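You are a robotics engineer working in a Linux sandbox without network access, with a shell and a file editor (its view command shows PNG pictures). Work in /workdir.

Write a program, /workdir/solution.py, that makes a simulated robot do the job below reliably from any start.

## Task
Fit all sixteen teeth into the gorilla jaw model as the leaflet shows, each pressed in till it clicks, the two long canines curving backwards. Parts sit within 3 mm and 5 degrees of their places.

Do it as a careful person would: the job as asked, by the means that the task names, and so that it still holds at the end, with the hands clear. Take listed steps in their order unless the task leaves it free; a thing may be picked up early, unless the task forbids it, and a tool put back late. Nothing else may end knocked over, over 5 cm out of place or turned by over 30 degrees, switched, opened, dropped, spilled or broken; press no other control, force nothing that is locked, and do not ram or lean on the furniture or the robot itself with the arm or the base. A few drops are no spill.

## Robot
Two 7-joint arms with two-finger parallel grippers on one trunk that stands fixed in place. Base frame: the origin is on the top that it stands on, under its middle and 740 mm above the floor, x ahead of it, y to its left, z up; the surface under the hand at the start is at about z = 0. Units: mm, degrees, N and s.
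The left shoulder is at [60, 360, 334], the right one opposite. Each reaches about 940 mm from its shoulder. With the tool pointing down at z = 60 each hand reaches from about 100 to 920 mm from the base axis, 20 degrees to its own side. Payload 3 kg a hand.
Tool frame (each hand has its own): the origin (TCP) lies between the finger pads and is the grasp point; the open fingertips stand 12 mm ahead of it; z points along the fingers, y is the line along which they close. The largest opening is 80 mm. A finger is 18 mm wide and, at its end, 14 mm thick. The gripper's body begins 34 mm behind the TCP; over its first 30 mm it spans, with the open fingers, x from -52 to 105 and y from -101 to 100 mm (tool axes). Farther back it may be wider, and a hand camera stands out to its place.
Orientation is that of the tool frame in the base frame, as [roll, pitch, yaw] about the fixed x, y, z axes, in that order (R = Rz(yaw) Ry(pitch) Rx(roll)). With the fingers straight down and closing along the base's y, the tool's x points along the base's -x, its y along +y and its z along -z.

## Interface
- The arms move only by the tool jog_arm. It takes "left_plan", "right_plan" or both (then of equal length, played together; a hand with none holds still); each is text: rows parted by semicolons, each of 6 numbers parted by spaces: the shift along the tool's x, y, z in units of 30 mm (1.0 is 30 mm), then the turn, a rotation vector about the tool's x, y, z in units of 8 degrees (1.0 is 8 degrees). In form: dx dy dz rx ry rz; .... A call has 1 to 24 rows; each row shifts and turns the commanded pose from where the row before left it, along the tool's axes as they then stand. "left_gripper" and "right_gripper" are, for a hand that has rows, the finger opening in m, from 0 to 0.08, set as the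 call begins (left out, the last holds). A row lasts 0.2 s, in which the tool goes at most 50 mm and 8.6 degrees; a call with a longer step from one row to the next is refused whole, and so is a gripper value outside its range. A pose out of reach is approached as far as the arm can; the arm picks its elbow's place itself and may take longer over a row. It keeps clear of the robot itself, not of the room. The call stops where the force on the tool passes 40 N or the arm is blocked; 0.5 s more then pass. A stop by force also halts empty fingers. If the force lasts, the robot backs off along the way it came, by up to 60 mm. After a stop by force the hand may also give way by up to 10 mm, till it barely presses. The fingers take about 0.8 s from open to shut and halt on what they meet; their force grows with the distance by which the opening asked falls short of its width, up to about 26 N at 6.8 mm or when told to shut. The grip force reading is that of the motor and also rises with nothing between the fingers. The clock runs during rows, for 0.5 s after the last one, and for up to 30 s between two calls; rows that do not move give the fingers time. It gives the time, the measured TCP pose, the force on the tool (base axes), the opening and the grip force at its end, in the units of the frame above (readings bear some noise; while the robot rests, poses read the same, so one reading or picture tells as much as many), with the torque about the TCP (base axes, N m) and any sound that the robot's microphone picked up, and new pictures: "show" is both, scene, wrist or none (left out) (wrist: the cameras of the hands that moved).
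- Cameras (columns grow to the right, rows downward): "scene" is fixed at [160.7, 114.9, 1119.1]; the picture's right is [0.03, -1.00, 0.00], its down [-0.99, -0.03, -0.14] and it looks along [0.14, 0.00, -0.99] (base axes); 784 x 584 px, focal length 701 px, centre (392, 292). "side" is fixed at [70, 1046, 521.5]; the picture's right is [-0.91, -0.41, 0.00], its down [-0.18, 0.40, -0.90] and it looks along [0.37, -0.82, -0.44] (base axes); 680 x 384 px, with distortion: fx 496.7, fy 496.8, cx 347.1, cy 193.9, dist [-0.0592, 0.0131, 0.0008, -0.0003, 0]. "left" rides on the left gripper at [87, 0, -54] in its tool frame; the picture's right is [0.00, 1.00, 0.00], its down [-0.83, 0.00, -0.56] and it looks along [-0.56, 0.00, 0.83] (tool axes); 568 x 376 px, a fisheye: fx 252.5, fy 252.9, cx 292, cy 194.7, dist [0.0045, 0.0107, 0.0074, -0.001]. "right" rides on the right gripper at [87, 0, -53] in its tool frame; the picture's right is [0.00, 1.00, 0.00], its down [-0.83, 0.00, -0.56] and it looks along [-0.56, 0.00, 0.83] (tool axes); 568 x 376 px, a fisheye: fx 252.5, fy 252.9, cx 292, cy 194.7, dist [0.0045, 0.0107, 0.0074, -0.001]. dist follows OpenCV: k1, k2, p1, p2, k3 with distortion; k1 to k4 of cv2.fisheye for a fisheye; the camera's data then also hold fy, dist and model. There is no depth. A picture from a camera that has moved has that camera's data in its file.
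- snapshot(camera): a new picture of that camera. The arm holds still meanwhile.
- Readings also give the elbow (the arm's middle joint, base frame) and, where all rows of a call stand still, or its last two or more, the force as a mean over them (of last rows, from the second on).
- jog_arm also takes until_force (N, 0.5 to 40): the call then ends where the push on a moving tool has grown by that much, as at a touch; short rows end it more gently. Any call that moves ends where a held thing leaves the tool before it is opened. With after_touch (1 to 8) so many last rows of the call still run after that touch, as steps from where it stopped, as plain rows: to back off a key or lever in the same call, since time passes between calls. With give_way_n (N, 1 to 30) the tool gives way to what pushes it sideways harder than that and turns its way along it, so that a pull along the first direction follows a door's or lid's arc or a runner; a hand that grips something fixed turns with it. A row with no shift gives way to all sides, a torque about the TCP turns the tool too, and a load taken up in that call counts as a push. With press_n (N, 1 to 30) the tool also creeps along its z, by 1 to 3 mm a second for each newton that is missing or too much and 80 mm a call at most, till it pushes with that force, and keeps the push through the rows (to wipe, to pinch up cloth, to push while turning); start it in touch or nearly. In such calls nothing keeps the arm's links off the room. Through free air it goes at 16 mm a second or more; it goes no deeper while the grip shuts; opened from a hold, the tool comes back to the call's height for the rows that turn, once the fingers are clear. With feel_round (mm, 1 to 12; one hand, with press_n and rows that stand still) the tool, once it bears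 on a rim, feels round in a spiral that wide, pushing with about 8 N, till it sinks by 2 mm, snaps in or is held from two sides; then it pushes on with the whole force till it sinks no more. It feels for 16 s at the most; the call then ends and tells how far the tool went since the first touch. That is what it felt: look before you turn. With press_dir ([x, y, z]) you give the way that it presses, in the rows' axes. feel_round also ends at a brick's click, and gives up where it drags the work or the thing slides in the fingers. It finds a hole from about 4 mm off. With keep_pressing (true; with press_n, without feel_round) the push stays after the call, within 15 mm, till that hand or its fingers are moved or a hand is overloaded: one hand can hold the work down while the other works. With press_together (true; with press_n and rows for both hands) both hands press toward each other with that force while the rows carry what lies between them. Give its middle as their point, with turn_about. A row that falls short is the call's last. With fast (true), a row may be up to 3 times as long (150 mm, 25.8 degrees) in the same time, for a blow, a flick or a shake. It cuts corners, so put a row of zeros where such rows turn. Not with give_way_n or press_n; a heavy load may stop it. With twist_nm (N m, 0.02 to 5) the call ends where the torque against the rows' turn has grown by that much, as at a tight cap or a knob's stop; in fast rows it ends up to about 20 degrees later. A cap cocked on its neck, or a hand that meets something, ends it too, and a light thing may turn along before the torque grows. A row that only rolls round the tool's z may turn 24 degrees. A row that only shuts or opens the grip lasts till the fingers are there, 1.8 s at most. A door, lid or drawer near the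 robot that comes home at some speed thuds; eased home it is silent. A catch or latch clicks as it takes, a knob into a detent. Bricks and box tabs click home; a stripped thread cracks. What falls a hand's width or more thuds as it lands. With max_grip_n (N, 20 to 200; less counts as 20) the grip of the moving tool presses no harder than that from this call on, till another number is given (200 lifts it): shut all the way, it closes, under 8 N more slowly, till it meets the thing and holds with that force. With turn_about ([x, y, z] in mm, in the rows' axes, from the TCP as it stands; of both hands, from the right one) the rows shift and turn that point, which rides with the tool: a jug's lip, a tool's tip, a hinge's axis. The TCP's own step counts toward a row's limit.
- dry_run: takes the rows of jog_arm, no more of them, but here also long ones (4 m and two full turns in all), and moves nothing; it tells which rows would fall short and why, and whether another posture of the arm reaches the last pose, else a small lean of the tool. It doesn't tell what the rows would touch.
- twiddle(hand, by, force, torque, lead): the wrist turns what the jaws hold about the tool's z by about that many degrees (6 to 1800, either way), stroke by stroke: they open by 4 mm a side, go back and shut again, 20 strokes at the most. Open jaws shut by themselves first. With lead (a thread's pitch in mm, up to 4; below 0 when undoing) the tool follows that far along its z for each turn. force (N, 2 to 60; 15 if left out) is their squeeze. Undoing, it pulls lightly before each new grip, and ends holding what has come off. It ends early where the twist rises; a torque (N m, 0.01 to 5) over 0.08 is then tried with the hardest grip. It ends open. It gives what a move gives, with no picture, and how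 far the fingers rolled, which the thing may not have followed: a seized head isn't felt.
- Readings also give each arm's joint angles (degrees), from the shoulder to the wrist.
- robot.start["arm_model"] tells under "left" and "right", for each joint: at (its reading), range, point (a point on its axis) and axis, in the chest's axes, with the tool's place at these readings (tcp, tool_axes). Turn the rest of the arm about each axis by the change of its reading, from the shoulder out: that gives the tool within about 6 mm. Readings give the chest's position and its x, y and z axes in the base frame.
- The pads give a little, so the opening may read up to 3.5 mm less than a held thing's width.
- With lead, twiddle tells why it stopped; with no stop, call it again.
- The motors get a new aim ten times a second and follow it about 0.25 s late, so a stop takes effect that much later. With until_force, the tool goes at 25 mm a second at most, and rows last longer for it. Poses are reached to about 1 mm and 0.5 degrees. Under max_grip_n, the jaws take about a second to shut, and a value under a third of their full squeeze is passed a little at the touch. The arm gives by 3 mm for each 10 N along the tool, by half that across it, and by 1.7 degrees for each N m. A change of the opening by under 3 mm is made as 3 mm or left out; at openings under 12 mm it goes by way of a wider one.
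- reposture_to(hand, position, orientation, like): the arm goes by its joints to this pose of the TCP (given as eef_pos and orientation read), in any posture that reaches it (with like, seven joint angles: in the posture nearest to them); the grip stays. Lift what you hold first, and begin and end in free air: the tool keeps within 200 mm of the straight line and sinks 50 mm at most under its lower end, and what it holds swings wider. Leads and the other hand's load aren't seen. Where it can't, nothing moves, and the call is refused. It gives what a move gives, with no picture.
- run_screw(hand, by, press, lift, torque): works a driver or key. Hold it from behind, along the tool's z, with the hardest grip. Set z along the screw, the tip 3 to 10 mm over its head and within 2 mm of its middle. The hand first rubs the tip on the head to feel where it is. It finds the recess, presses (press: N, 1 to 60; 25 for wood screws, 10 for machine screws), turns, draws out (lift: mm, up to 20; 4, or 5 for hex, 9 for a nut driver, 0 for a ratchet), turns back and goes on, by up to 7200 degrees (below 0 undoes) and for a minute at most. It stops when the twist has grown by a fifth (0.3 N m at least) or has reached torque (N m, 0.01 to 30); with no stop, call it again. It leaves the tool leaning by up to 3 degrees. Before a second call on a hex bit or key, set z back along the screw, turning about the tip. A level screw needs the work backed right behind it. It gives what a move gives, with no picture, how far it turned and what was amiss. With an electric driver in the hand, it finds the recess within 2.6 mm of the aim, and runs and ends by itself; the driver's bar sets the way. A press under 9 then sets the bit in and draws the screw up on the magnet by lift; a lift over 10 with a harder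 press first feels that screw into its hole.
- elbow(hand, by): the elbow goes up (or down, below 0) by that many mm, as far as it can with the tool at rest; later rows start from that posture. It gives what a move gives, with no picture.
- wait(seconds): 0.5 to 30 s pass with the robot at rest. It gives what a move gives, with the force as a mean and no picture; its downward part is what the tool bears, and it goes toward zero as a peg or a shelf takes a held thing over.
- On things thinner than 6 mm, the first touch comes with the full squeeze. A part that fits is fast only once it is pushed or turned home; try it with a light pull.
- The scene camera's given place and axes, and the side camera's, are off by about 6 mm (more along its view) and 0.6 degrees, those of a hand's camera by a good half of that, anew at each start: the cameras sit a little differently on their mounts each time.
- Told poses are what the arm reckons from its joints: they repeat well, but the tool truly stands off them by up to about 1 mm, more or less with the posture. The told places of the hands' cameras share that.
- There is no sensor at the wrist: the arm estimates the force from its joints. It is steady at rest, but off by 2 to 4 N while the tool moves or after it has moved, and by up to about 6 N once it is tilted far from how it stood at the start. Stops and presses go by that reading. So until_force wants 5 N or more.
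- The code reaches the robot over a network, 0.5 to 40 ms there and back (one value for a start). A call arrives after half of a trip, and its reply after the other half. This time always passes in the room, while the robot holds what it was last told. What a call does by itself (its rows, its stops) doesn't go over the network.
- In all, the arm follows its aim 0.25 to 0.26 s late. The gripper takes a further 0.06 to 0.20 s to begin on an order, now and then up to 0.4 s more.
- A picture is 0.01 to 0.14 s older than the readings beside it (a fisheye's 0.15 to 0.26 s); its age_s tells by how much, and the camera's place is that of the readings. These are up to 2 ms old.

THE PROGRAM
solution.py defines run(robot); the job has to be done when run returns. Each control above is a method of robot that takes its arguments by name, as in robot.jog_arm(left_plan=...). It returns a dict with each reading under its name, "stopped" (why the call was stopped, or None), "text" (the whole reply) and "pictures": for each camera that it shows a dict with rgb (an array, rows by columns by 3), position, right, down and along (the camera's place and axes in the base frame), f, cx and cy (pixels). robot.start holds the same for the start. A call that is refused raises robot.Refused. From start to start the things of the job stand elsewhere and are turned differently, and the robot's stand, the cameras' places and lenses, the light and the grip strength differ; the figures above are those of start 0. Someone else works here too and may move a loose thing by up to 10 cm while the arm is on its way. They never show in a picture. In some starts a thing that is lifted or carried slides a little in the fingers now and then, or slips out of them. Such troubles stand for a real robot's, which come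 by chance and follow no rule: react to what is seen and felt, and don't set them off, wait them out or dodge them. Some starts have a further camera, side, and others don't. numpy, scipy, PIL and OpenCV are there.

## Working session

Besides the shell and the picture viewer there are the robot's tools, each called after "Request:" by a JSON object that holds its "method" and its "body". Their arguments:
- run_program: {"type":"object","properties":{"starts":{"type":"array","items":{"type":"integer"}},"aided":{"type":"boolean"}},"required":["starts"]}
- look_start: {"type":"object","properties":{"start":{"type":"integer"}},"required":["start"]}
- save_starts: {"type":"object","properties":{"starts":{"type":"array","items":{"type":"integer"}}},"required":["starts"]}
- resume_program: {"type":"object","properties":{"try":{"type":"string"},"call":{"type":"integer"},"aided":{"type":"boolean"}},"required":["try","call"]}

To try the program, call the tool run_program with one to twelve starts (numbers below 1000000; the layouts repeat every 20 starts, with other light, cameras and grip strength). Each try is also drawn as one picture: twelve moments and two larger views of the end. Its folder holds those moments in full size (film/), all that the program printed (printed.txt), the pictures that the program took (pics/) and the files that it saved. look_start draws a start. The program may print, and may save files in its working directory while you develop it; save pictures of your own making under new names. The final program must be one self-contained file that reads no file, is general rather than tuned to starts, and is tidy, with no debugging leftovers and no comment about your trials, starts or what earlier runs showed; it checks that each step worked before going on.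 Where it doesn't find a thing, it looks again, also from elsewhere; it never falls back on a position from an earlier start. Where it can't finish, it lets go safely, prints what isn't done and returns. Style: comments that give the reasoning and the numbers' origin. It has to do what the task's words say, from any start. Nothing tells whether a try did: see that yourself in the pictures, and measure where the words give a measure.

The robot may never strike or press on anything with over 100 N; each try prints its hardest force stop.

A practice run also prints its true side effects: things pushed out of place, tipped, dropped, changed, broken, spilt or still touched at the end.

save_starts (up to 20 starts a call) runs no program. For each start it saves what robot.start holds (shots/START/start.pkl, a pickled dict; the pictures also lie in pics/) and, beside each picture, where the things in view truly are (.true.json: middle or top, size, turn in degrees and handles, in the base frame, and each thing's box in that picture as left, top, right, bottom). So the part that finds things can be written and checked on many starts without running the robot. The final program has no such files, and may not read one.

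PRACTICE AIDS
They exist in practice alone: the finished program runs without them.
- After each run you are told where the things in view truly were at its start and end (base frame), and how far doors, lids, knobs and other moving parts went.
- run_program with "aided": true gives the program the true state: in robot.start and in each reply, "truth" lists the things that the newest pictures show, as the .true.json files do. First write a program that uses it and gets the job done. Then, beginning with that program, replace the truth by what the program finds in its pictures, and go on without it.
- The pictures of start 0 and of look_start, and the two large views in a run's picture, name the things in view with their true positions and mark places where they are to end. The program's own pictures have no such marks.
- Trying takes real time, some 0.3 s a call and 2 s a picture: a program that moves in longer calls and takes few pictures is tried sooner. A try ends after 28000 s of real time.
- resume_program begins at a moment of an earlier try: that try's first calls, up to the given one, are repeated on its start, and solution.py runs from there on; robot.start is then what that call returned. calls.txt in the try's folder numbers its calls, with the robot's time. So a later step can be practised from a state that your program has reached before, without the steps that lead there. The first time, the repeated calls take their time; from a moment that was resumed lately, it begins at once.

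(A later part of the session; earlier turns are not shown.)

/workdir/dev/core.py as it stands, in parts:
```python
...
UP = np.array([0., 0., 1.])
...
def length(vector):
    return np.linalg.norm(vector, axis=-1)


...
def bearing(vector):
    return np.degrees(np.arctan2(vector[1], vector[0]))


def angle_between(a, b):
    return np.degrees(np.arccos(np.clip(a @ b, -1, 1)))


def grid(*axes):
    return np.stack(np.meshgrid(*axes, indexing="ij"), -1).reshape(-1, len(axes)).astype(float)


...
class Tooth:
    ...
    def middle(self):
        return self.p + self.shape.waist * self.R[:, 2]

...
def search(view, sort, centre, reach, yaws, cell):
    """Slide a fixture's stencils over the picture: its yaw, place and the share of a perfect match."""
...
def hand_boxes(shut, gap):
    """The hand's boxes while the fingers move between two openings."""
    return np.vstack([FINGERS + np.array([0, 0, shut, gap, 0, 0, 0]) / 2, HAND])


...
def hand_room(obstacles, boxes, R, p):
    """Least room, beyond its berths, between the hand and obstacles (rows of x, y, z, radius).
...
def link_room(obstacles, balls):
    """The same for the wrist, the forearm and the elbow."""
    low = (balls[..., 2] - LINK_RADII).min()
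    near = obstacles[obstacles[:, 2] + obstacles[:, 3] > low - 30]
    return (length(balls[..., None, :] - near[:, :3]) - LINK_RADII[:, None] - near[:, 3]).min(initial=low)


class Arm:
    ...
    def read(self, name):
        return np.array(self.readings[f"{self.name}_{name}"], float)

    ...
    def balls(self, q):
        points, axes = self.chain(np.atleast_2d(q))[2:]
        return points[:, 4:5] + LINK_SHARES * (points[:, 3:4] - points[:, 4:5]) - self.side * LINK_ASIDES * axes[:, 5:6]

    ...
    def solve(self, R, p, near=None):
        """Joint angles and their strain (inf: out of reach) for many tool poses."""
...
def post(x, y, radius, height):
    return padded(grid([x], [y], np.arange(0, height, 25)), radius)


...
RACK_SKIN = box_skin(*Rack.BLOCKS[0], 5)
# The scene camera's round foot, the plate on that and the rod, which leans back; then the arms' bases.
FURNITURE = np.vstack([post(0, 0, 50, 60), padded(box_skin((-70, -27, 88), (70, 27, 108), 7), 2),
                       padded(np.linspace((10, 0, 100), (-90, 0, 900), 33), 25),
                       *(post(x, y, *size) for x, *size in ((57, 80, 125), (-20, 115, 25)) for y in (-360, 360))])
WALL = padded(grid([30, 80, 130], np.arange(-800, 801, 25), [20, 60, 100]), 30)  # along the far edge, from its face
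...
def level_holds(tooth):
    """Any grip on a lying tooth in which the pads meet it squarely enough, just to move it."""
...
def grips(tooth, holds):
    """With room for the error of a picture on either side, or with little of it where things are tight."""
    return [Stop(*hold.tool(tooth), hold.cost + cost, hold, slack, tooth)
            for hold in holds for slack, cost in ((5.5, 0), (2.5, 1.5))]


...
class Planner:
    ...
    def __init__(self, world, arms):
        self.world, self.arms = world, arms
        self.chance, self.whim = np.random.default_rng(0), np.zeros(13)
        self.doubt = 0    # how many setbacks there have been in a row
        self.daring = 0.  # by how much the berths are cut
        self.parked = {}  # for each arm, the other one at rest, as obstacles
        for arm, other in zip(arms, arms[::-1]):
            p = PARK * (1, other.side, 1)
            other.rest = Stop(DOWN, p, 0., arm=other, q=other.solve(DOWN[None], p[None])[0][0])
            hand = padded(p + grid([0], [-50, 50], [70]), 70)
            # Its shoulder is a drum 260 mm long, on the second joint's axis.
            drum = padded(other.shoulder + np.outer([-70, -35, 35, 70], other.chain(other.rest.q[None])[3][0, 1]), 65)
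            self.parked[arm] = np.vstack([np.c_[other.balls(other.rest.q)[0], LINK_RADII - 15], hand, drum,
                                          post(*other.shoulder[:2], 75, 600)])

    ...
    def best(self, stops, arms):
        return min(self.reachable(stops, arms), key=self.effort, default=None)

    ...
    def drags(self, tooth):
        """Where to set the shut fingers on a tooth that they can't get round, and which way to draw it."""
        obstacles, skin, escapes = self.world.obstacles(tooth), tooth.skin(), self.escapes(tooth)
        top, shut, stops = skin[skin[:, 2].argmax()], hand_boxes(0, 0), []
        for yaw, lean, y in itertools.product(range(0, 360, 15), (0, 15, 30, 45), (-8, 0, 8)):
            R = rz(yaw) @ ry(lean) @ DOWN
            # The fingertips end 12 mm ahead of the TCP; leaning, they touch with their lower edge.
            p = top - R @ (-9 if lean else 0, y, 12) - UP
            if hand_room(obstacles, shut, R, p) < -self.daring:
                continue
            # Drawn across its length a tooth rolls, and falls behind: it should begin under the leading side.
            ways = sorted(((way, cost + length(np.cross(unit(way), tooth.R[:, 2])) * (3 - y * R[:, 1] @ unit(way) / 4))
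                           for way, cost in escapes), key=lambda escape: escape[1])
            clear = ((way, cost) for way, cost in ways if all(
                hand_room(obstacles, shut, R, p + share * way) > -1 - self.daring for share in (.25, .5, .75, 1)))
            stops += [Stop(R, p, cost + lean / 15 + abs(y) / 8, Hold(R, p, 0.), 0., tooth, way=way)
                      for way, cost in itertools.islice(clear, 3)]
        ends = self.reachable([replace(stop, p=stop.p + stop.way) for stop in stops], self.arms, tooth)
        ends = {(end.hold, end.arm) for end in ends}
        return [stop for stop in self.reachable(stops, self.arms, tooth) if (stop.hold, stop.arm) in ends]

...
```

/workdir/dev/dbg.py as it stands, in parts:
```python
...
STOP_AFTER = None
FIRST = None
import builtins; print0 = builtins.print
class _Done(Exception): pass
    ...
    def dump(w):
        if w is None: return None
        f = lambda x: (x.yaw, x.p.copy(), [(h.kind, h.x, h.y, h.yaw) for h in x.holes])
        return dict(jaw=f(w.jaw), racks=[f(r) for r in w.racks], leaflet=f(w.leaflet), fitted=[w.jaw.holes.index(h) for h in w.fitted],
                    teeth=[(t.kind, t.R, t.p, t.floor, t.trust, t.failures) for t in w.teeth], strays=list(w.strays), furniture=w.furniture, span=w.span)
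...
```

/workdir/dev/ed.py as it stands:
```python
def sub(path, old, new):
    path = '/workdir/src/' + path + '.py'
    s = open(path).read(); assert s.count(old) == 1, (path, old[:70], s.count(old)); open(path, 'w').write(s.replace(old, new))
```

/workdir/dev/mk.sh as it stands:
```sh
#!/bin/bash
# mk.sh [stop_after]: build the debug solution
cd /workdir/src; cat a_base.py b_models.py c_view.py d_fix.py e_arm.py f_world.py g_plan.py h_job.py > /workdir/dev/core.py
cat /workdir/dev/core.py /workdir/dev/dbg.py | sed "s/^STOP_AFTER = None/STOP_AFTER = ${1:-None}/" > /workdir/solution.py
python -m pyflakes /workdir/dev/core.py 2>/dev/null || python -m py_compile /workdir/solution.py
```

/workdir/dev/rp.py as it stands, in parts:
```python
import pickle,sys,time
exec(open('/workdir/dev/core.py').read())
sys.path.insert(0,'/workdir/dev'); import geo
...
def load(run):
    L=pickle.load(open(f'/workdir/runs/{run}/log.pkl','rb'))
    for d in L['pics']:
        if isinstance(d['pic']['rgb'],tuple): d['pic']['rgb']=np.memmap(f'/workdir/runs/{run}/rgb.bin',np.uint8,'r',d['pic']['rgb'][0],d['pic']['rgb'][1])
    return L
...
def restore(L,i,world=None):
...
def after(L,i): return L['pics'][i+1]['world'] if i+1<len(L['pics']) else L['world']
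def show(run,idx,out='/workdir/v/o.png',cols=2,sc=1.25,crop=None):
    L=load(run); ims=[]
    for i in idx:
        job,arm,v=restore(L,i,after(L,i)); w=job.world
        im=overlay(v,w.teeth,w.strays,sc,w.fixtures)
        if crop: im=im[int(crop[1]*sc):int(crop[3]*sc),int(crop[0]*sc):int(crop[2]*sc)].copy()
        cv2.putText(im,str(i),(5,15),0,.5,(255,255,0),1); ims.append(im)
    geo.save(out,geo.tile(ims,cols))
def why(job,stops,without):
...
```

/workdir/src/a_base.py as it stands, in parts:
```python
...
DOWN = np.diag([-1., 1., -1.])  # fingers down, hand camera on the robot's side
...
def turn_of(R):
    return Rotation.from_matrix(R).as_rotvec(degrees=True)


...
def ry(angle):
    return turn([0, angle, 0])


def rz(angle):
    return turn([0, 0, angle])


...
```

```bash
cd /workdir; python - <<'EOF'
import sys; sys.path.insert(0,'/workdir/dev')
from ed import sub
sub('f_world','''# The scene camera's round foot, the plate on that and the rod, which leans back; then the arms' bases.
''','''# The scene camera's round foot, the plate on that and the rod, which leans back; then the
# arms' bases, with the berth that the robot itself keeps round them (dry_run tells it).
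''')
sub('f_world','((57, 80, 125), (-20, 115, 25))','((60, 103, 175), (-20, 115, 25))')
sub('g_plan','post(*other.shoulder[:2], 75, 600)','post(*other.shoulder[:2], 85, 600)')
sub('g_plan','itertools.product(range(0, 360, 15), (0, 15, 30, 45), (-8, 0, 8))','itertools.product(range(0, 360, 15), range(0, 61, 15), (-8, 0, 8))')
EOF
bash dev/mk.sh; cat > dev/t16.py <<'EOF'
exec(open('/workdir/dev/rp.py').read().split("if __name__")[0])
L=load('019_start16'); job,arm,v=restore(L,len(L['pics'])-1,L['world']); w=job.world; P=job.planner; t=w.teeth[0]
print(t.middle)
print('    level',why(job,grips(t,level_holds(t)),t))
t0=time.time(); D=sorted(P.drags(t),key=lambda s:s.cost); print(len(D),time.time()-t0)
for s in D[:25]: print(s.arm.name,s.p,'lean %.0f dir %.0f cost %.1f'%(angle_between(-s.R[:,2],UP),bearing(-s.R[:,2]),s.cost),s.way,s.q)
EOF
python dev/t16.py
```

```text
[178.2 345.5   8.5]
    level n=828 room=0 (max -8.1)
57 1.301313877105713
right [184.6 346.2  30. ] lean 60 dir -15 cost 12.9 [34.6 20.   0. ] [54.  57.1 10.1 67.5 49.6 81.  56. ]
right [182.5 338.5  30. ] lean 60 dir -15 cost 13.1 [34.6 20.   0. ] [53.5 54.6 10.  71.9 50.  80.1 54.4]
right [184.6 346.2  30. ] lean 60 dir -15 cost 13.1 [28.3 28.3  0. ] [54.  57.1 10.1 67.5 49.6 81.  56. ]
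right [184.6 346.2  30. ] lean 60 dir -15 cost 13.2 [38.6 10.4  0. ] [54.  57.1 10.1 67.5 49.6 81.  56. ]
right [182.5 338.5  30. ] lean 60 dir -15 cost 13.4 [38.6 10.4  0. ] [53.5 54.6 10.  71.9 50.  80.1 54.4]
right [184.  344.8  30. ] lean 60 dir -30 cost 13.4 [34.6 20.   0. ] [52.8 47.3 11.1 85.7 60.1 65.  54.4]
right [182.5 338.5  30. ] lean 60 dir -15 cost 13.5 [28.3 28.3  0. ] [53.5 54.6 10.  71.9 50.  80.1 54.4]
left [184.8 347.8  30. ] lean 60 dir -0 cost 13.6 [34.6 20.   0. ] [  2.4  -0.6   0.  158.8   2.1  81.7   0.9]
right [184.  344.8  30. ] lean 60 dir -30 cost 13.6 [28.3 28.3  0. ] [52.8 47.3 11.1 85.7 60.1 65.  54.4]
left [184.6 346.2  30. ] lean 60 dir -15 cost 13.7 [34.6 20.   0. ] [ 11.3  -0.6   0.  158.8  -3.2  81.7  -1.4]
right [184.  344.8  30. ] lean 60 dir -30 cost 13.7 [38.6 10.4  0. ] [52.8 47.3 11.1 85.7 60.1 65.  54.4]
left [182.5 338.5  30. ] lean 60 dir -15 cost 13.8 [34.6 20.   0. ] [ 12.8  -0.6   0.  158.8  -1.9  81.7  -0.8]
left [184.8 347.8  30. ] lean 60 dir -0 cost 13.8 [28.3 28.3  0. ] [  2.4  -0.6   0.  158.8   2.1  81.7   0.9]
left [184.6 346.2  30. ] lean 60 dir -15 cost 13.9 [28.3 28.3  0. ] [ 11.3  -0.6   0.  158.8  -3.2  81.7  -1.4]
left [184.8 347.8  30. ] lean 60 dir -0 cost 13.9 [38.6 10.4  0. ] [  2.4  -0.6   0.  158.8   2.1  81.7   0.9]
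right [186.7 354.   30. ] lean 60 dir -15 cost 14.0 [ 28.3 -28.3   0. ] [54.6 59.9 10.2 62.7 49.2 82.  57.8]
left [184.6 346.2  30. ] lean 60 dir -15 cost 14.0 [38.6 10.4  0. ] [ 11.3  -0.6   0.  158.8  -3.2  81.7  -1.4]
left [184.8 339.8  30. ] lean 60 dir -0 cost 14.0 [34.6 20.   0. ] [  3.9  -0.6  -0.  158.8   3.4  81.7   1.5]
left [184.6 349.3  30. ] lean 60 dir 15 cost 14.0 [34.6 20.   0. ] [ -6.5  -0.6  -0.  158.8   7.4  81.5   3.2]
left [184.  344.8  30. ] lean 60 dir -30 cost 14.1 [34.6 20.   0. ] [ 20.2  -0.6   0.  158.8  -8.5  81.5  -3.6]
left [182.5 338.5  30. ] lean 60 dir -15 cost 14.2 [38.6 10.4  0. ] [ 12.8  -0.6   0.  158.8  -1.9  81.7  -0.8]
left [184.6 349.3  30. ] lean 60 dir 15 cost 14.2 [28.3 28.3  0. ] [ -6.5  -0.6  -0.  158.8   7.4  81.5   3.2]
left [182.5 338.5  30. ] lean 60 dir -15 cost 14.2 [28.3 28.3  0. ] [ 12.8  -0.6   0.  158.8  -1.9  81.7  -0.8]
right [186.7 354.   30. ] lean 60 dir -15 cost 14.3 [ 20.  -34.6   0. ] [54.6 59.9 10.2 62.7 49.2 82.  57.8]
left [184.8 339.8  30. ] lean 60 dir -0 cost 14.3 [28.3 28.3  0. ] [  3.9  -0.6  -0.  158.8   3.4  81.7   1.5]
```

```bash
cd /workdir; cat > dev/t16.py <<'EOF'
exec(open('/workdir/dev/rp.py').read().split("if __name__")[0])
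L=load('021_start16'); job,arm,v=restore(L,len(L['pics'])-1,L['world']); w=job.world; P=job.planner; t=min(w.teeth,key=lambda t:t.middle[0])
w.teeth=[o for o in w.teeth if o.kind in('incisor','canine')]
print(t.middle, [(r.p,r.yaw) for r in w.racks])
print('    level',why(job,grips(t,level_holds(t)),t))
t0=time.time(); D=sorted(P.drags(t),key=lambda s:s.cost); print(len(D),time.time()-t0)
for s in D[:12]: print(s.arm.name,s.p,'lean %.0f dir %.0f cost %.1f'%(angle_between(-s.R[:,2],UP),bearing(-s.R[:,2]),s.cost),s.way,s.q)
EOF
python dev/t16.py
```

```text
[177.7 345.9   8.4] [(array([408. , 250.2,  -0.2]), np.float64(83.99764566171532)), (array([ 407.7, -269.6,   -0.3]), np.float64(95.12032084089304))]
    level n=804 room=0 (max -8.6)
12 0.6850371360778809
right [183.5 345.3  29.9] lean 60 dir -30 cost 14.5 [ 34.6 -20.    0. ] [52.8 47.4 11.2 85.5 60.1 65.1 54.5]
right [183.5 345.3  29.9] lean 60 dir -30 cost 14.6 [ 28.3 -28.3   0. ] [52.8 47.4 11.2 85.5 60.1 65.1 54.5]
right [183.5 345.3  29.9] lean 60 dir -30 cost 15.1 [ 20.  -34.6   0. ] [52.8 47.4 11.2 85.5 60.1 65.1 54.5]
left [183.5 345.3  29.9] lean 60 dir -30 cost 15.2 [ 34.6 -20.    0. ] [ 20.2  -0.6   0.  158.8  -8.6  81.5  -3.7]
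left [183.5 345.3  29.9] lean 60 dir -30 cost 15.3 [ 28.3 -28.3   0. ] [ 20.2  -0.6   0.  158.8  -8.6  81.5  -3.7]
right [188.3 349.7  29.9] lean 60 dir -45 cost 15.5 [ 28.3 -28.3   0. ] [54.  42.1 11.4 95.  73.2 51.8 53. ]
right [188.3 349.7  29.9] lean 60 dir -45 cost 15.6 [ 20.  -34.6   0. ] [54.  42.1 11.4 95.  73.2 51.8 53. ]
left [183.5 345.3  29.9] lean 60 dir -30 cost 15.8 [ 20.  -34.6   0. ] [ 20.2  -0.6   0.  158.8  -8.6  81.5  -3.7]
right [188.3 349.7  29.9] lean 60 dir -45 cost 15.9 [ 34.6 -20.    0. ] [54.  42.1 11.4 95.  73.2 51.8 53. ]
left [188.3 349.7  29.9] lean 60 dir -45 cost 16.2 [ 28.3 -28.3   0. ] [ 27.6  -0.5   0.  158.9 -15.2  80.8  -6.4]
left [188.3 349.7  29.9] lean 60 dir -45 cost 16.3 [ 20.  -34.6   0. ] [ 27.6  -0.5   0.  158.9 -15.2  80.8  -6.4]
left [188.3 349.7  29.9] lean 60 dir -45 cost 16.6 [ 34.6 -20.    0. ] [ 27.6  -0.5   0.  158.9 -15.2  80.8  -6.4]
```

```bash
cd /workdir; python - <<'EOF'
import sys; sys.path.insert(0,'/workdir/dev')
from ed import sub
sub('h_job','''        others = [other for other in world.teeth if other not in teeth
                  and (other.floor or any(length(other.middle - tooth.middle) < 60 for tooth in teeth))]
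''','''        near = 130 if planner.daring else 60  # in the way of a hand that lies nearly flat, or just of the fingers
        others = [other for other in world.teeth if other not in teeth
                  and (other.floor or any(length(other.middle - tooth.middle) < near for tooth in teeth))]
''')
sub('h_job','''        for patience, self.planner.daring in ((4, 0.), (9, 0.), (12, 2.2)):
''','''        for patience, daring in ((4, 0.), (9, 0.), (12, 2.2)):
            self.planner.daring = daring
''')
sub('h_job','''        searches = 0
        for _ in range(60):
''','''        searches = 0
        for tooth in self.world.teeth:  # being moved out of another's way doesn't count against it
            tooth.failures = 0
        for _ in range(60):
''')
EOF
bash dev/mk.sh; sed -i "s/^FIRST = None/FIRST = [('incisor',(180,348),5)]/" solution.py
```

```text
(no output)
```

Request:
{"method": "run_program", "body": {"starts": [16], "aided": true}}

```text
start 16: the program ran to its end; ended at 247 s after 93 calls; force stops 0; side effects: none; picture: runs/024_start16/film.png
truly, at the start (base frame, mm): gorilla jaw model middle [354.0, -12.0, 47.0], turned 91.0 degrees; molar tooth middle [449.0, 361.0, 11.0], turned -143.0 degrees; incisor tooth middle [496.0, 250.0, 7.0], turned 134.0 degrees; canine tooth middle [248.0, 351.0, 11.0], turned -147.0 degrees; premolar tooth middle [509.0, 284.0, 10.0], turned -42.0 degrees; molar tooth middle [451.0, 112.0, 12.0], turned -42.0 degrees; incisor tooth middle [180.0, 348.0, 9.0], turned -23.0 degrees; molar tooth middle [276.0, 158.0, 12.0], turned -137.0 degrees; premolar tooth middle [481.0, 174.0, 10.0], turned -95.0 degrees; molar tooth middle [335.0, -321.0, 11.0], turned 112.0 degrees; premolar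 tooth middle [535.0, -183.0, 10.0], turned 55.0 degrees; incisor tooth middle [472.0, -169.0, 7.0], turned -96.0 degrees; molar tooth middle [435.0, -413.0, 11.0], turned 96.0 degrees; premolar tooth middle [295.0, -371.0, 10.0], turned -27.0 degrees; canine tooth middle [291.0, -275.0, 11.0], turned 138.0 degrees; molar tooth middle [301.0, -180.0, 11.0], turned 108.0 degrees
truly, at the end (base frame, mm): gorilla jaw model middle [354.0, -12.0, 47.0], turned 91.0 degrees; molar tooth middle [449.0, 361.0, 11.0], turned -143.0 degrees; incisor tooth middle [496.0, 250.0, 7.0], turned 134.0 degrees; canine tooth middle [248.0, 351.0, 11.0], turned -147.0 degrees; premolar tooth middle [509.0, 284.0, 10.0], turned -42.0 degrees; molar tooth middle [451.0, 112.0, 12.0], turned -42.0 degrees; incisor tooth middle [179.0, 348.0, 9.0], turned -25.0 degrees; molar tooth middle [276.0, 158.0, 12.0], turned -137.0 degrees; premolar tooth middle [481.0, 174.0, 10.0], turned -95.0 degrees; molar tooth middle [335.0, -321.0, 11.0], turned 112.0 degrees; premolar tooth middle [535.0, -183.0, 10.0], turned 55.0 degrees; incisor tooth middle [472.0, -169.0, 7.0], turned -96.0 degrees; molar tooth middle [435.0, -413.0, 11.0], turned 96.0 degrees; premolar tooth middle [295.0, -371.0, 10.0], turned -27.0 degrees; canine tooth middle [291.0, -275.0, 11.0], turned 138.0 degrees; molar tooth middle [301.0, -180.0, 11.0], turned 108.0 degrees
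the right arm didn't get to its aim
the left arm didn't get to its aim
the right arm didn't get to its aim
the incisor isn't where it was
calls 93 pics 21 fitted 0 cpu 125 MB 342
```

```bash
cd /workdir; d=$(ls -d runs/*_start16 | tail -1); sed -n '/^==/,$p' $d/log.txt | cut -c1-220
```

```text
== drag incisor mid=[179.6 344.4   7.7] tilt=88 head=-108 floor=0.0 trust=0.71 fail=1 t=88 cpu=29 MB=308
   [63] reposture_to left p=[575.6 378.5 306.5] F=[ 2.6 -2.5 -0.2] gap=80.0 heard=None stop=None
   [64] reposture_to left p=[379.7 620.3 329.6] F=[-0.7 -1.   0. ] gap=80.0 heard=None stop=None
   [65] reposture_to right p=[ 601.7 -171.6  264.4] F=[-0.3 -0.9 -1.1] gap=80.0 heard=None stop=None
   [66] reposture_to right p=[261.9 311.  144.8] F=[ 0.4 -0.3 -2.2] gap=80.0 heard=None stop=None
   [67] jog_arm right p=[181.6 330.7  79.6] F=[ 0.7 -1.8 -3.1] gap=80.0 heard=None stop=None
   [68] pic 18 right
   [69] jog_arm right p=[183.8 341.4  79. ] F=[ 0.5  0.2 -0.9] gap=0.0 heard=None stop=None
  SHORT 69 right aim [184.  345.   79.1] is [183.8 341.4  79. ] turn [-3.   0.1  1.9] q [56.2 53.4 16.2 86.3 60.  57.4 50.6] | time_s: 119.8 left_eef_pos: [380.5, 619.6, 329.4] left_orientation: [-179.7, 0.0, 179.8] left
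!! SETBACK advance the right arm didn't get to its aim
== drag incisor mid=[177.9 345.6   8.6] tilt=93 head=-113 floor=0.0 trust=1.44 fail=2 t=120 cpu=48 MB=308
   [70] jog_arm right p=[183.9 341.  129.3] F=[ 0.5 -0.1 -1.6] gap=0.0 heard=None stop=None
   [71] jog_arm right p=[264.1 322.6 144.2] F=[-0.1 -1.2 -3.8] gap=0.0 heard=None stop=None
   [72] reposture_to right p=[ 600.7 -169.3  262.5] F=[-1.2  0.2  0. ] gap=0.0 heard=None stop=None
   [73] reposture_to right p=[ 380.4 -619.2  330. ] F=[-2.1  0.   0.5] gap=0.0 heard=None stop=None
   [74] reposture_to left p=[356.8 421.5 200.4] F=[ 0.5 -2.8 -1.6] gap=80.0 heard=None stop=None
   [75] reposture_to left p=[225.6 328.7 145.4] F=[ 0.2 -0.8 -2.1] gap=80.0 heard=None stop=None
   [76] jog_arm left p=[188.2 343.3 149.8] F=[ 0.2 -1.  -3.4] gap=80.0 heard=None stop=None
  SHORT 76 left aim [184.  345.  150.1] is [188.2 343.3 149.8] turn [0.  0.1 0.2] q [ 14.7  -7.2   5.8 166.   -8.1  80.7  -4. ] | time_s: 148.6 left_eef_pos: [188.2, 343.3, 149.8] left_orientation: [179.7, -59.9, 150.3] 
!! SETBACK advance the left arm didn't get to its aim
== drag incisor mid=[177.9 345.6   8.6] tilt=93 head=-113 floor=0.0 trust=1.44 fail=3 t=149 cpu=66 MB=308
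   [77] reposture_to left p=[337.4 419.1 200.2] F=[ 0.2 -3.2  0.6] gap=80.0 heard=None stop=None
   [78] reposture_to left p=[379.9 620.1 330.6] F=[-0.6 -0.6  0.1] gap=80.0 heard=None stop=None
   [79] reposture_to right p=[ 602.7 -165.3  262.5] F=[ 0.5 -2.8 -0.3] gap=0.0 heard=None stop=None
   [80] reposture_to right p=[266.3 326.8 144.4] F=[ 1.  -0.6 -2. ] gap=0.0 heard=None stop=None
   [81] jog_arm right p=[183.8 345.3 150.5] F=[ 1.3  0.  -0.6] gap=79.6 heard=None stop=None
   [82] pic 19 right
   [83] jog_arm right p=[183.9 345.2 150.4] F=[ 1.3  0.2 -0.7] gap=0.0 heard=None stop=None
   [84] jog_arm right p=[184.1 346.3  30.4] F=[0.7 1.  5.9] gap=0.0 heard=None stop=None
   [85] jog_arm right p=[219.1 325.4  24.1] F=[ 0.4  0.  -0.5] gap=0.0 heard=None stop=None
   [86] jog_arm right p=[219.3 325.2  54.7] F=[ 0.4 -0.9 -1.4] gap=0.0 heard=None stop=None
== drag incisor mid=[195.6 335.7   8.6] tilt=93 head=-113 floor=0.0 trust=0.00 fail=4 t=189 cpu=87 MB=308
   [87] jog_arm right p=[218.6 324.7 104.2] F=[-0.1  1.3 -1.1] gap=0.0 heard=None stop=None
   [88] jog_arm right p=[262.8 312.  144.9] F=[ 0.7  1.7 -2.3] gap=0.0 heard=None stop=None
   [89] reposture_to right p=[267.1 295.9 145.2] F=[-0.4  0.6 -0.2] gap=0.0 heard=None stop=None
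   [90] jog_arm right p=[204.6 323.1 149.2] F=[1.5 0.2 0.2] gap=80.0 heard=None stop=stopped in row 4 (right hand): the arm was blocked (arm near the robot's body); the commanded pose is now the measured one
  SHORT 90 right aim [204.6 323.1 149.2] is [204.6 323.1 149.2] turn [0. 0. 0.] q [ 60.5  34.3  13.9 107.2  98.   35.2  44.2] | time_s: 213.6 left_eef_pos: [380.1, 619.8, 330.2] left_orientation: [-179.9, 0.1, -179.9] le
!! SETBACK advance the right arm didn't get to its aim
== drag incisor mid=[195.6 335.7   8.6] tilt=93 head=-113 floor=0.0 trust=0.00 fail=5 t=214 cpu=125 MB=308
   [91] reposture_to right p=[266.8 312.3 145.1] F=[ 0.4  0.3 -0.6] gap=80.0 heard=None stop=None
   [92] jog_arm right p=[201.2 334.1 150.2] F=[ 1.   0.5 -1.2] gap=80.0 heard=None stop=None
   [93] pic 20 right
!! SETBACK advance the incisor isn't where it was
```

```bash
cd /workdir; cat > dev/probe.py <<'EOF'

import re, pickle
def run(robot):
    s=robot.start; out=[]; rng=np.random.default_rng(1)
    def probe(name,R0,p0,N,dirs):
        def plan(poses):
            rows=[]; R,p=R0,p0
            for R1,p1 in poses:
                rows.append(np.r_[R.T@(p1-p)/30,turn_of(R.T@R1)/8]); R,p=R1,p1
            return ';'.join(' '.join('%.4f'%v for v in r) for r in rows)
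        for _ in range(N):
            lean,d=rng.choice([0,15,30,45,45,60,60]),rng.uniform(*dirs); y,z=rng.uniform(220,420),rng.choice([25,25,75,110,150])
            R=rz(d)@ry(lean)@DOWN
            poses=[(R0,np.array([330,300,150.])),(R,np.array([330,y,150.])),(R,np.array([330.,y,z]))]+[(R,np.array([x,y,z],float)) for x in range(318,70,-12)]
            t=robot.dry_run(**{name+'_plan':plan(poses)})['text']
            m=re.search(r'\(row (\d+): ([^;]*); short by ([\d.]+) mm and ([\d.]+)',t)
            if m and int(m[1])>3: out.append((name,lean,d,poses[int(m[1])-1][1]+(float(m[3]),0,0),m[2],float(m[4])))
    def pose(r,n): return Rotation.from_euler('xyz',r[n+'_orientation'],degrees=True).as_matrix(),np.array(r[n+'_eef_pos'])
    probe('right',*pose(s,'right'),260,(-80,10))
    pickle.dump(out,open('map.pkl','wb'))
EOF
cat src/a_base.py dev/probe.py > solution.py
```

```text
(no output)
```

Request:
{"method": "resume_program", "body": {"try": "021_start16", "call": 79}}

```text
start 16: the program ran to its end; ended at 171 s after 260 calls; force stops 0; side effects: none; picture: runs/025_start16/film.png
truly, at the start (base frame, mm): gorilla jaw model middle [354.0, -12.0, 47.0], turned 91.0 degrees; molar tooth middle [449.0, 361.0, 11.0], turned -143.0 degrees; incisor tooth middle [496.0, 250.0, 7.0], turned 134.0 degrees; canine tooth middle [248.0, 351.0, 11.0], turned -147.0 degrees; premolar tooth middle [509.0, 284.0, 10.0], turned -42.0 degrees; molar tooth middle [451.0, 112.0, 12.0], turned -42.0 degrees; incisor tooth middle [180.0, 348.0, 9.0], turned -23.0 degrees; molar tooth middle [276.0, 158.0, 12.0], turned -137.0 degrees; premolar tooth middle [481.0, 174.0, 10.0], turned -95.0 degrees; molar tooth middle [335.0, -321.0, 11.0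], turned 112.0 degrees; premolar tooth middle [535.0, -183.0, 10.0], turned 55.0 degrees; incisor tooth middle [472.0, -169.0, 7.0], turned -96.0 degrees; molar tooth middle [435.0, -413.0, 11.0], turned 96.0 degrees; premolar tooth middle [295.0, -371.0, 10.0], turned -27.0 degrees; canine tooth middle [291.0, -275.0, 11.0], turned 138.0 degrees; molar tooth middle [301.0, -180.0, 11.0], turned 108.0 degrees
truly, at the end (base frame, mm): gorilla jaw model middle [354.0, -12.0, 47.0], turned 91.0 degrees; molar tooth middle [449.0, 361.0, 11.0], turned -143.0 degrees; incisor tooth middle [496.0, 250.0, 7.0], turned 134.0 degrees; canine tooth middle [248.0, 351.0, 11.0], turned -147.0 degrees; premolar tooth middle [509.0, 284.0, 10.0], turned -42.0 degrees; molar tooth middle [451.0, 112.0, 12.0], turned -42.0 degrees; incisor tooth middle [180.0, 348.0, 9.0], turned -23.0 degrees; premolar tooth middle [481.0, 174.0, 10.0], turned -95.0 degrees; molar tooth middle [335.0, -321.0, 11.0], turned 112.0 degrees; premolar tooth middle [535.0, -183.0, 10.0], turned 55.0 degrees; incisor tooth middle [472.0, -169.0, 7.0], turned -96.0 degrees; molar tooth middle [435.0, -413.0, 11.0], turned 96.0 degrees; premolar tooth middle [295.0, -371.0, 10.0], turned -27.0 degrees; canine tooth middle [291.0, -275.0, 11.0], turned 138.0 degrees; molar tooth middle [301.0, -180.0, 11.0], turned 108.0 degrees; incisor tooth middle [485.0, -417.0, 7.0], turned -9.0 degrees
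```

```bash
cd /workdir; cat > dev/t17.py <<'EOF'
exec(open('/workdir/dev/rp.py').read().split("if __name__")[0])
L=load('021_start16'); job,arm,v=restore(L,len(L['pics'])-1,L['world']); w=job.world; P=job.planner; l,a=job.arms
D=pickle.load(open('/workdir/runs/025_start16/map.pkl','rb')); print(len(D))
import collections; print(collections.Counter(d[4] for d in D))
B=hand_boxes(50,50); names=['f1','f2','f3','body','block','cam1','cam2','stalk','pad','link']
def pts(b): 
    g=grid(*[np.linspace(b[2*i],b[2*i+1],max(2,int((b[2*i+1]-b[2*i])/8)+1)) for i in range(3)]); return np.vstack([g,g*(1,-1,1)])
PT=[pts(b) for b in B]
rows=[]
for name,lean,d,p,why_,ang in D:
    if 'meet' not in why_: continue
    R=rz(d)@ry(lean)@DOWN; best=[]
    for n,g in zip(names,PT):
        X=g@R.T+p; r=np.hypot(X[:,0]-60,X[:,1]-360); i=r.argmin(); best.append((r[i],n,X[i]))
    r,n,X=min(best,key=lambda b:b[0]); q,c=a.solve(R[None],p[None]); bl=a.balls(q)[0]
    rows.append((X[2],r,n,bearing(X-(60,360,0)),why_[-10:],lean,d,p,length(bl[0]-l.shoulder),min(hand_room(np.vstack([w.furniture,P.parked[a]]),B,R,p),link_room(np.vstack([w.furniture,P.parked[a]]),bl))))
pickle.dump(rows,open('/tmp/rows.pkl','wb'))
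import matplotlib; matplotlib.use('Agg'); import matplotlib.pyplot as plt
f,ax=plt.subplots(1,2,figsize=(14,6))
for n in names:
    s=[r for r in rows if r[2]==n]
    if s: ax[0].scatter([r[1] for r in s],[r[0] for r in s],label=n); ax[1].scatter([r[1] for r in s],[r[3] for r in s])
ax[0].legend(); ax[0].grid(); ax[1].grid(); f.savefig('/workdir/v/o.png',dpi=70)
for r in sorted(rows,key=lambda r:-r[-1])[:25]: print('z %.0f r %.0f %s az %.0f %s lean %d dir %.0f'%r[:7],r[7],'wrist %.0f room %.0f'%r[8:])
EOF
python dev/t17.py
```

```text
221
Counter({"the arm would meet the robot's body": 146, 'the arm would meet the other arm': 75})Traceback (most recent call last):
  File "/workdir/dev/t17.py", line 18, in <module>
    import matplotlib; matplotlib.use('Agg'); import matplotlib.pyplot as plt
    ^^^^^^^^^^^^^^^^^
ModuleNotFoundError: No module named 'matplotlib'
```

```bash
cd /workdir; python - <<'EOF'
import pickle, numpy as np
np.set_printoptions(precision=0,suppress=True)
rows=pickle.load(open('/tmp/rows.pkl','rb'))
for r in sorted(rows,key=lambda r:-r[-1])[:40]: print('z %.0f r %.0f %s az %.0f %s lean %d dir %.0f'%r[:7],r[7],'wrist %.0f room %.0f'%r[8:])
print(np.percentile([r[-1] for r in rows],[0,5,25,50,75,90,95,100]))
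import collections
T=collections.defaultdict(list)
for r in rows: T[(int(r[0]//40)*40,r[2])].append(round(r[1]))
for k in sorted(T): print(k,sorted(T[k]))
EOF
```

```text
z 107 r 136 cam2 az -3  other arm lean 0 dir -64 [256. 258.  25.] wrist 287 room 20
z 188 r 121 body az -19  other arm lean 45 dir -69 [266. 367. 150.] wrist 230 room 5
z 107 r 126 cam2 az -10 bot's body lean 0 dir -74 [228. 236.  25.] wrist 289 room 5
z 112 r 106 f1 az -41 bot's body lean 60 dir -48 [132. 263. 110.] wrist 277 room 3
z 188 r 168 body az 3  other arm lean 15 dir -56 [318. 417. 150.] wrist 254 room 2
z 77 r 106 f1 az -22 bot's body lean 60 dir -9 [167. 279.  75.] wrist 310 room 2
z 188 r 132 body az -4  other arm lean 45 dir -76 [288. 385. 150.] wrist 222 room 2
z 188 r 130 body az -4  other arm lean 45 dir -75 [286. 386. 150.] wrist 222 room 2
z 77 r 106 f1 az -31 bot's body lean 60 dir 4 [168. 267.  75.] wrist 310 room 2
z 188 r 112 body az -18  other arm lean 45 dir -56 [246. 390. 150.] wrist 230 room 1
z 77 r 105 f1 az -43 bot's body lean 60 dir -28 [132. 246.  75.] wrist 301 room 1
z 152 r 105 f1 az -26 bot's body lean 60 dir -66 [197. 316. 150.] wrist 247 room 1
z 112 r 104 f1 az -41 bot's body lean 60 dir -33 [130. 250. 110.] wrist 291 room 1
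z 152 r 105 f1 az -32 bot's body lean 60 dir -3 [162. 264. 150.] wrist 298 room 1
z 112 r 104 f1 az -53 bot's body lean 60 dir -35 [112. 235. 110.] wrist 291 room 1
z 152 r 104 f1 az -40 bot's body lean 60 dir -52 [180. 305. 150.] wrist 267 room 0
z 152 r 104 f1 az -58 bot's body lean 60 dir -58 [144. 271. 150.] wrist 266 room 0
z 77 r 104 f1 az -58 bot's body lean 60 dir -57 [145. 273.  75.] wrist 276 room 0
z 152 r 104 f1 az -45 bot's body lean 60 dir -24 [131. 243. 150.] wrist 294 room 0
z 77 r 104 f1 az -25 bot's body lean 60 dir -42 [192. 335.  75.] wrist 282 room 0
z 77 r 104 f1 az -23 bot's body lean 60 dir -24 [180. 336.  75.] wrist 293 room 0
z 152 r 104 f1 az -29 bot's body lean 60 dir -34 [150. 281. 150.] wrist 280 room -0
z 112 r 103 f1 az -73 bot's body lean 60 dir -74 [118. 253. 110.] wrist 262 room -0
z 152 r 104 f1 az -24 bot's body lean 60 dir -8 [165. 277. 150.] wrist 297 room -0
z 152 r 104 f1 az -23 bot's body lean 60 dir -22 [179. 337. 150.] wrist 279 room -0
z 152 r 104 f1 az -30 bot's body lean 60 dir -43 [144. 280. 150.] wrist 271 room -0
z 152 r 104 f1 az -34 bot's body lean 60 dir -16 [150. 260. 150.] wrist 295 room -0
z 152 r 104 f1 az -17 bot's body lean 60 dir -14 [168. 302. 150.] wrist 289 room -0
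z 188 r 110 body az -32  other arm lean 45 dir -39 [210. 387. 150.] wrist 231 room -1
z 77 r 103 f1 az -3 bot's body lean 60 dir -28 [195. 383.  75.] wrist 287 room -1
z 112 r 102 f1 az -3 bot's body lean 60 dir -36 [198. 377. 110.] wrist 267 room -1
z 213 r 106 cam1 az -72  other arm lean 45 dir -35 [114. 227. 110.] wrist 268 room -1
z 213 r 112 cam1 az -72  other arm lean 45 dir -25 [122. 227. 110.] wrist 271 room -1
z 77 r 103 f1 az -11 bot's body lean 60 dir -55 [202. 350.  75.] wrist 261 room -1
z 152 r 103 f1 az -5 bot's body lean 60 dir -23 [192. 382. 150.] wrist 273 room -1
z 152 r 103 f1 az -2 bot's body lean 60 dir -15 [171. 328. 150.] wrist 280 room -1
z 253 r 87 cam1 az -21 bot's body lean 45 dir -1 [177. 314. 150.] wrist 255 room -2
z 213 r 99 cam1 az -40  other arm lean 45 dir -35 [158. 265. 110.] wrist 263 room -2
z 152 r 102 f1 az -9 bot's body lean 60 dir -50 [201. 358. 150.] wrist 250 room -2
z 189 r 154 body az -23  other arm lean 30 dir -64 [294. 345. 150.] wrist 258 room -2
[-99. -99. -36. -10.  -4.  -0.   1.  20.]
(0, 'f1') [93, 93, 93, 94, 94, 94, 95, 95, 95, 95, 95, 96, 96]
(40, 'body') [95, 95, 95, 95, 95, 96, 96, 96, 96, 96, 96, 97, 97, 97, 97, 98, 98, 99, 99, 99, 99, 100, 100, 103, 112, 123]
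(40, 'f1') [103, 103, 104, 104, 104, 105, 106, 106]
(80, 'body') [96, 97, 97, 98, 98, 104, 106, 109, 134, 139, 154, 163]
(80, 'cam2') [95, 97, 97, 98, 99, 100, 101, 101, 101, 101, 101, 101, 101, 101, 101, 101, 101, 101, 101, 102, 103, 104, 105, 126, 127, 136]
(80, 'f1') [100, 102, 103, 104, 104, 106, 111]
(120, 'body') [97, 101, 101, 102, 110, 120, 152, 174]
(120, 'cam1') [98, 98, 99, 100, 100, 100, 101, 101, 101, 101, 101, 102, 102, 103, 104]
(120, 'cam2') [95, 98, 98, 98, 99, 99, 100, 100, 101, 102, 103, 104, 104, 104, 105, 106, 110, 110, 111, 113, 161, 167]
(120, 'f1') [102, 102, 103, 103, 104, 104, 104, 104, 104, 104, 104, 104, 104, 105, 105, 106]
(160, 'body') [61, 65, 81, 84, 86, 110, 112, 121, 130, 132, 154, 168, 169]
(160, 'cam1') [88, 94, 101]
(160, 'cam2') [60, 63, 66, 69, 71, 79, 79, 84, 93, 93, 94, 94, 95, 97, 98, 100, 101, 104, 150]
(200, 'body') [190]
(200, 'cam1') [87, 88, 88, 91, 98, 99, 100, 103, 106, 106, 112]
(200, 'cam2') [58, 58, 59, 60, 82, 82, 83, 110, 136, 137, 140, 158]
(240, 'cam1') [84, 85, 87, 91, 95]
(240, 'cam2') [55, 61, 91, 99]
```

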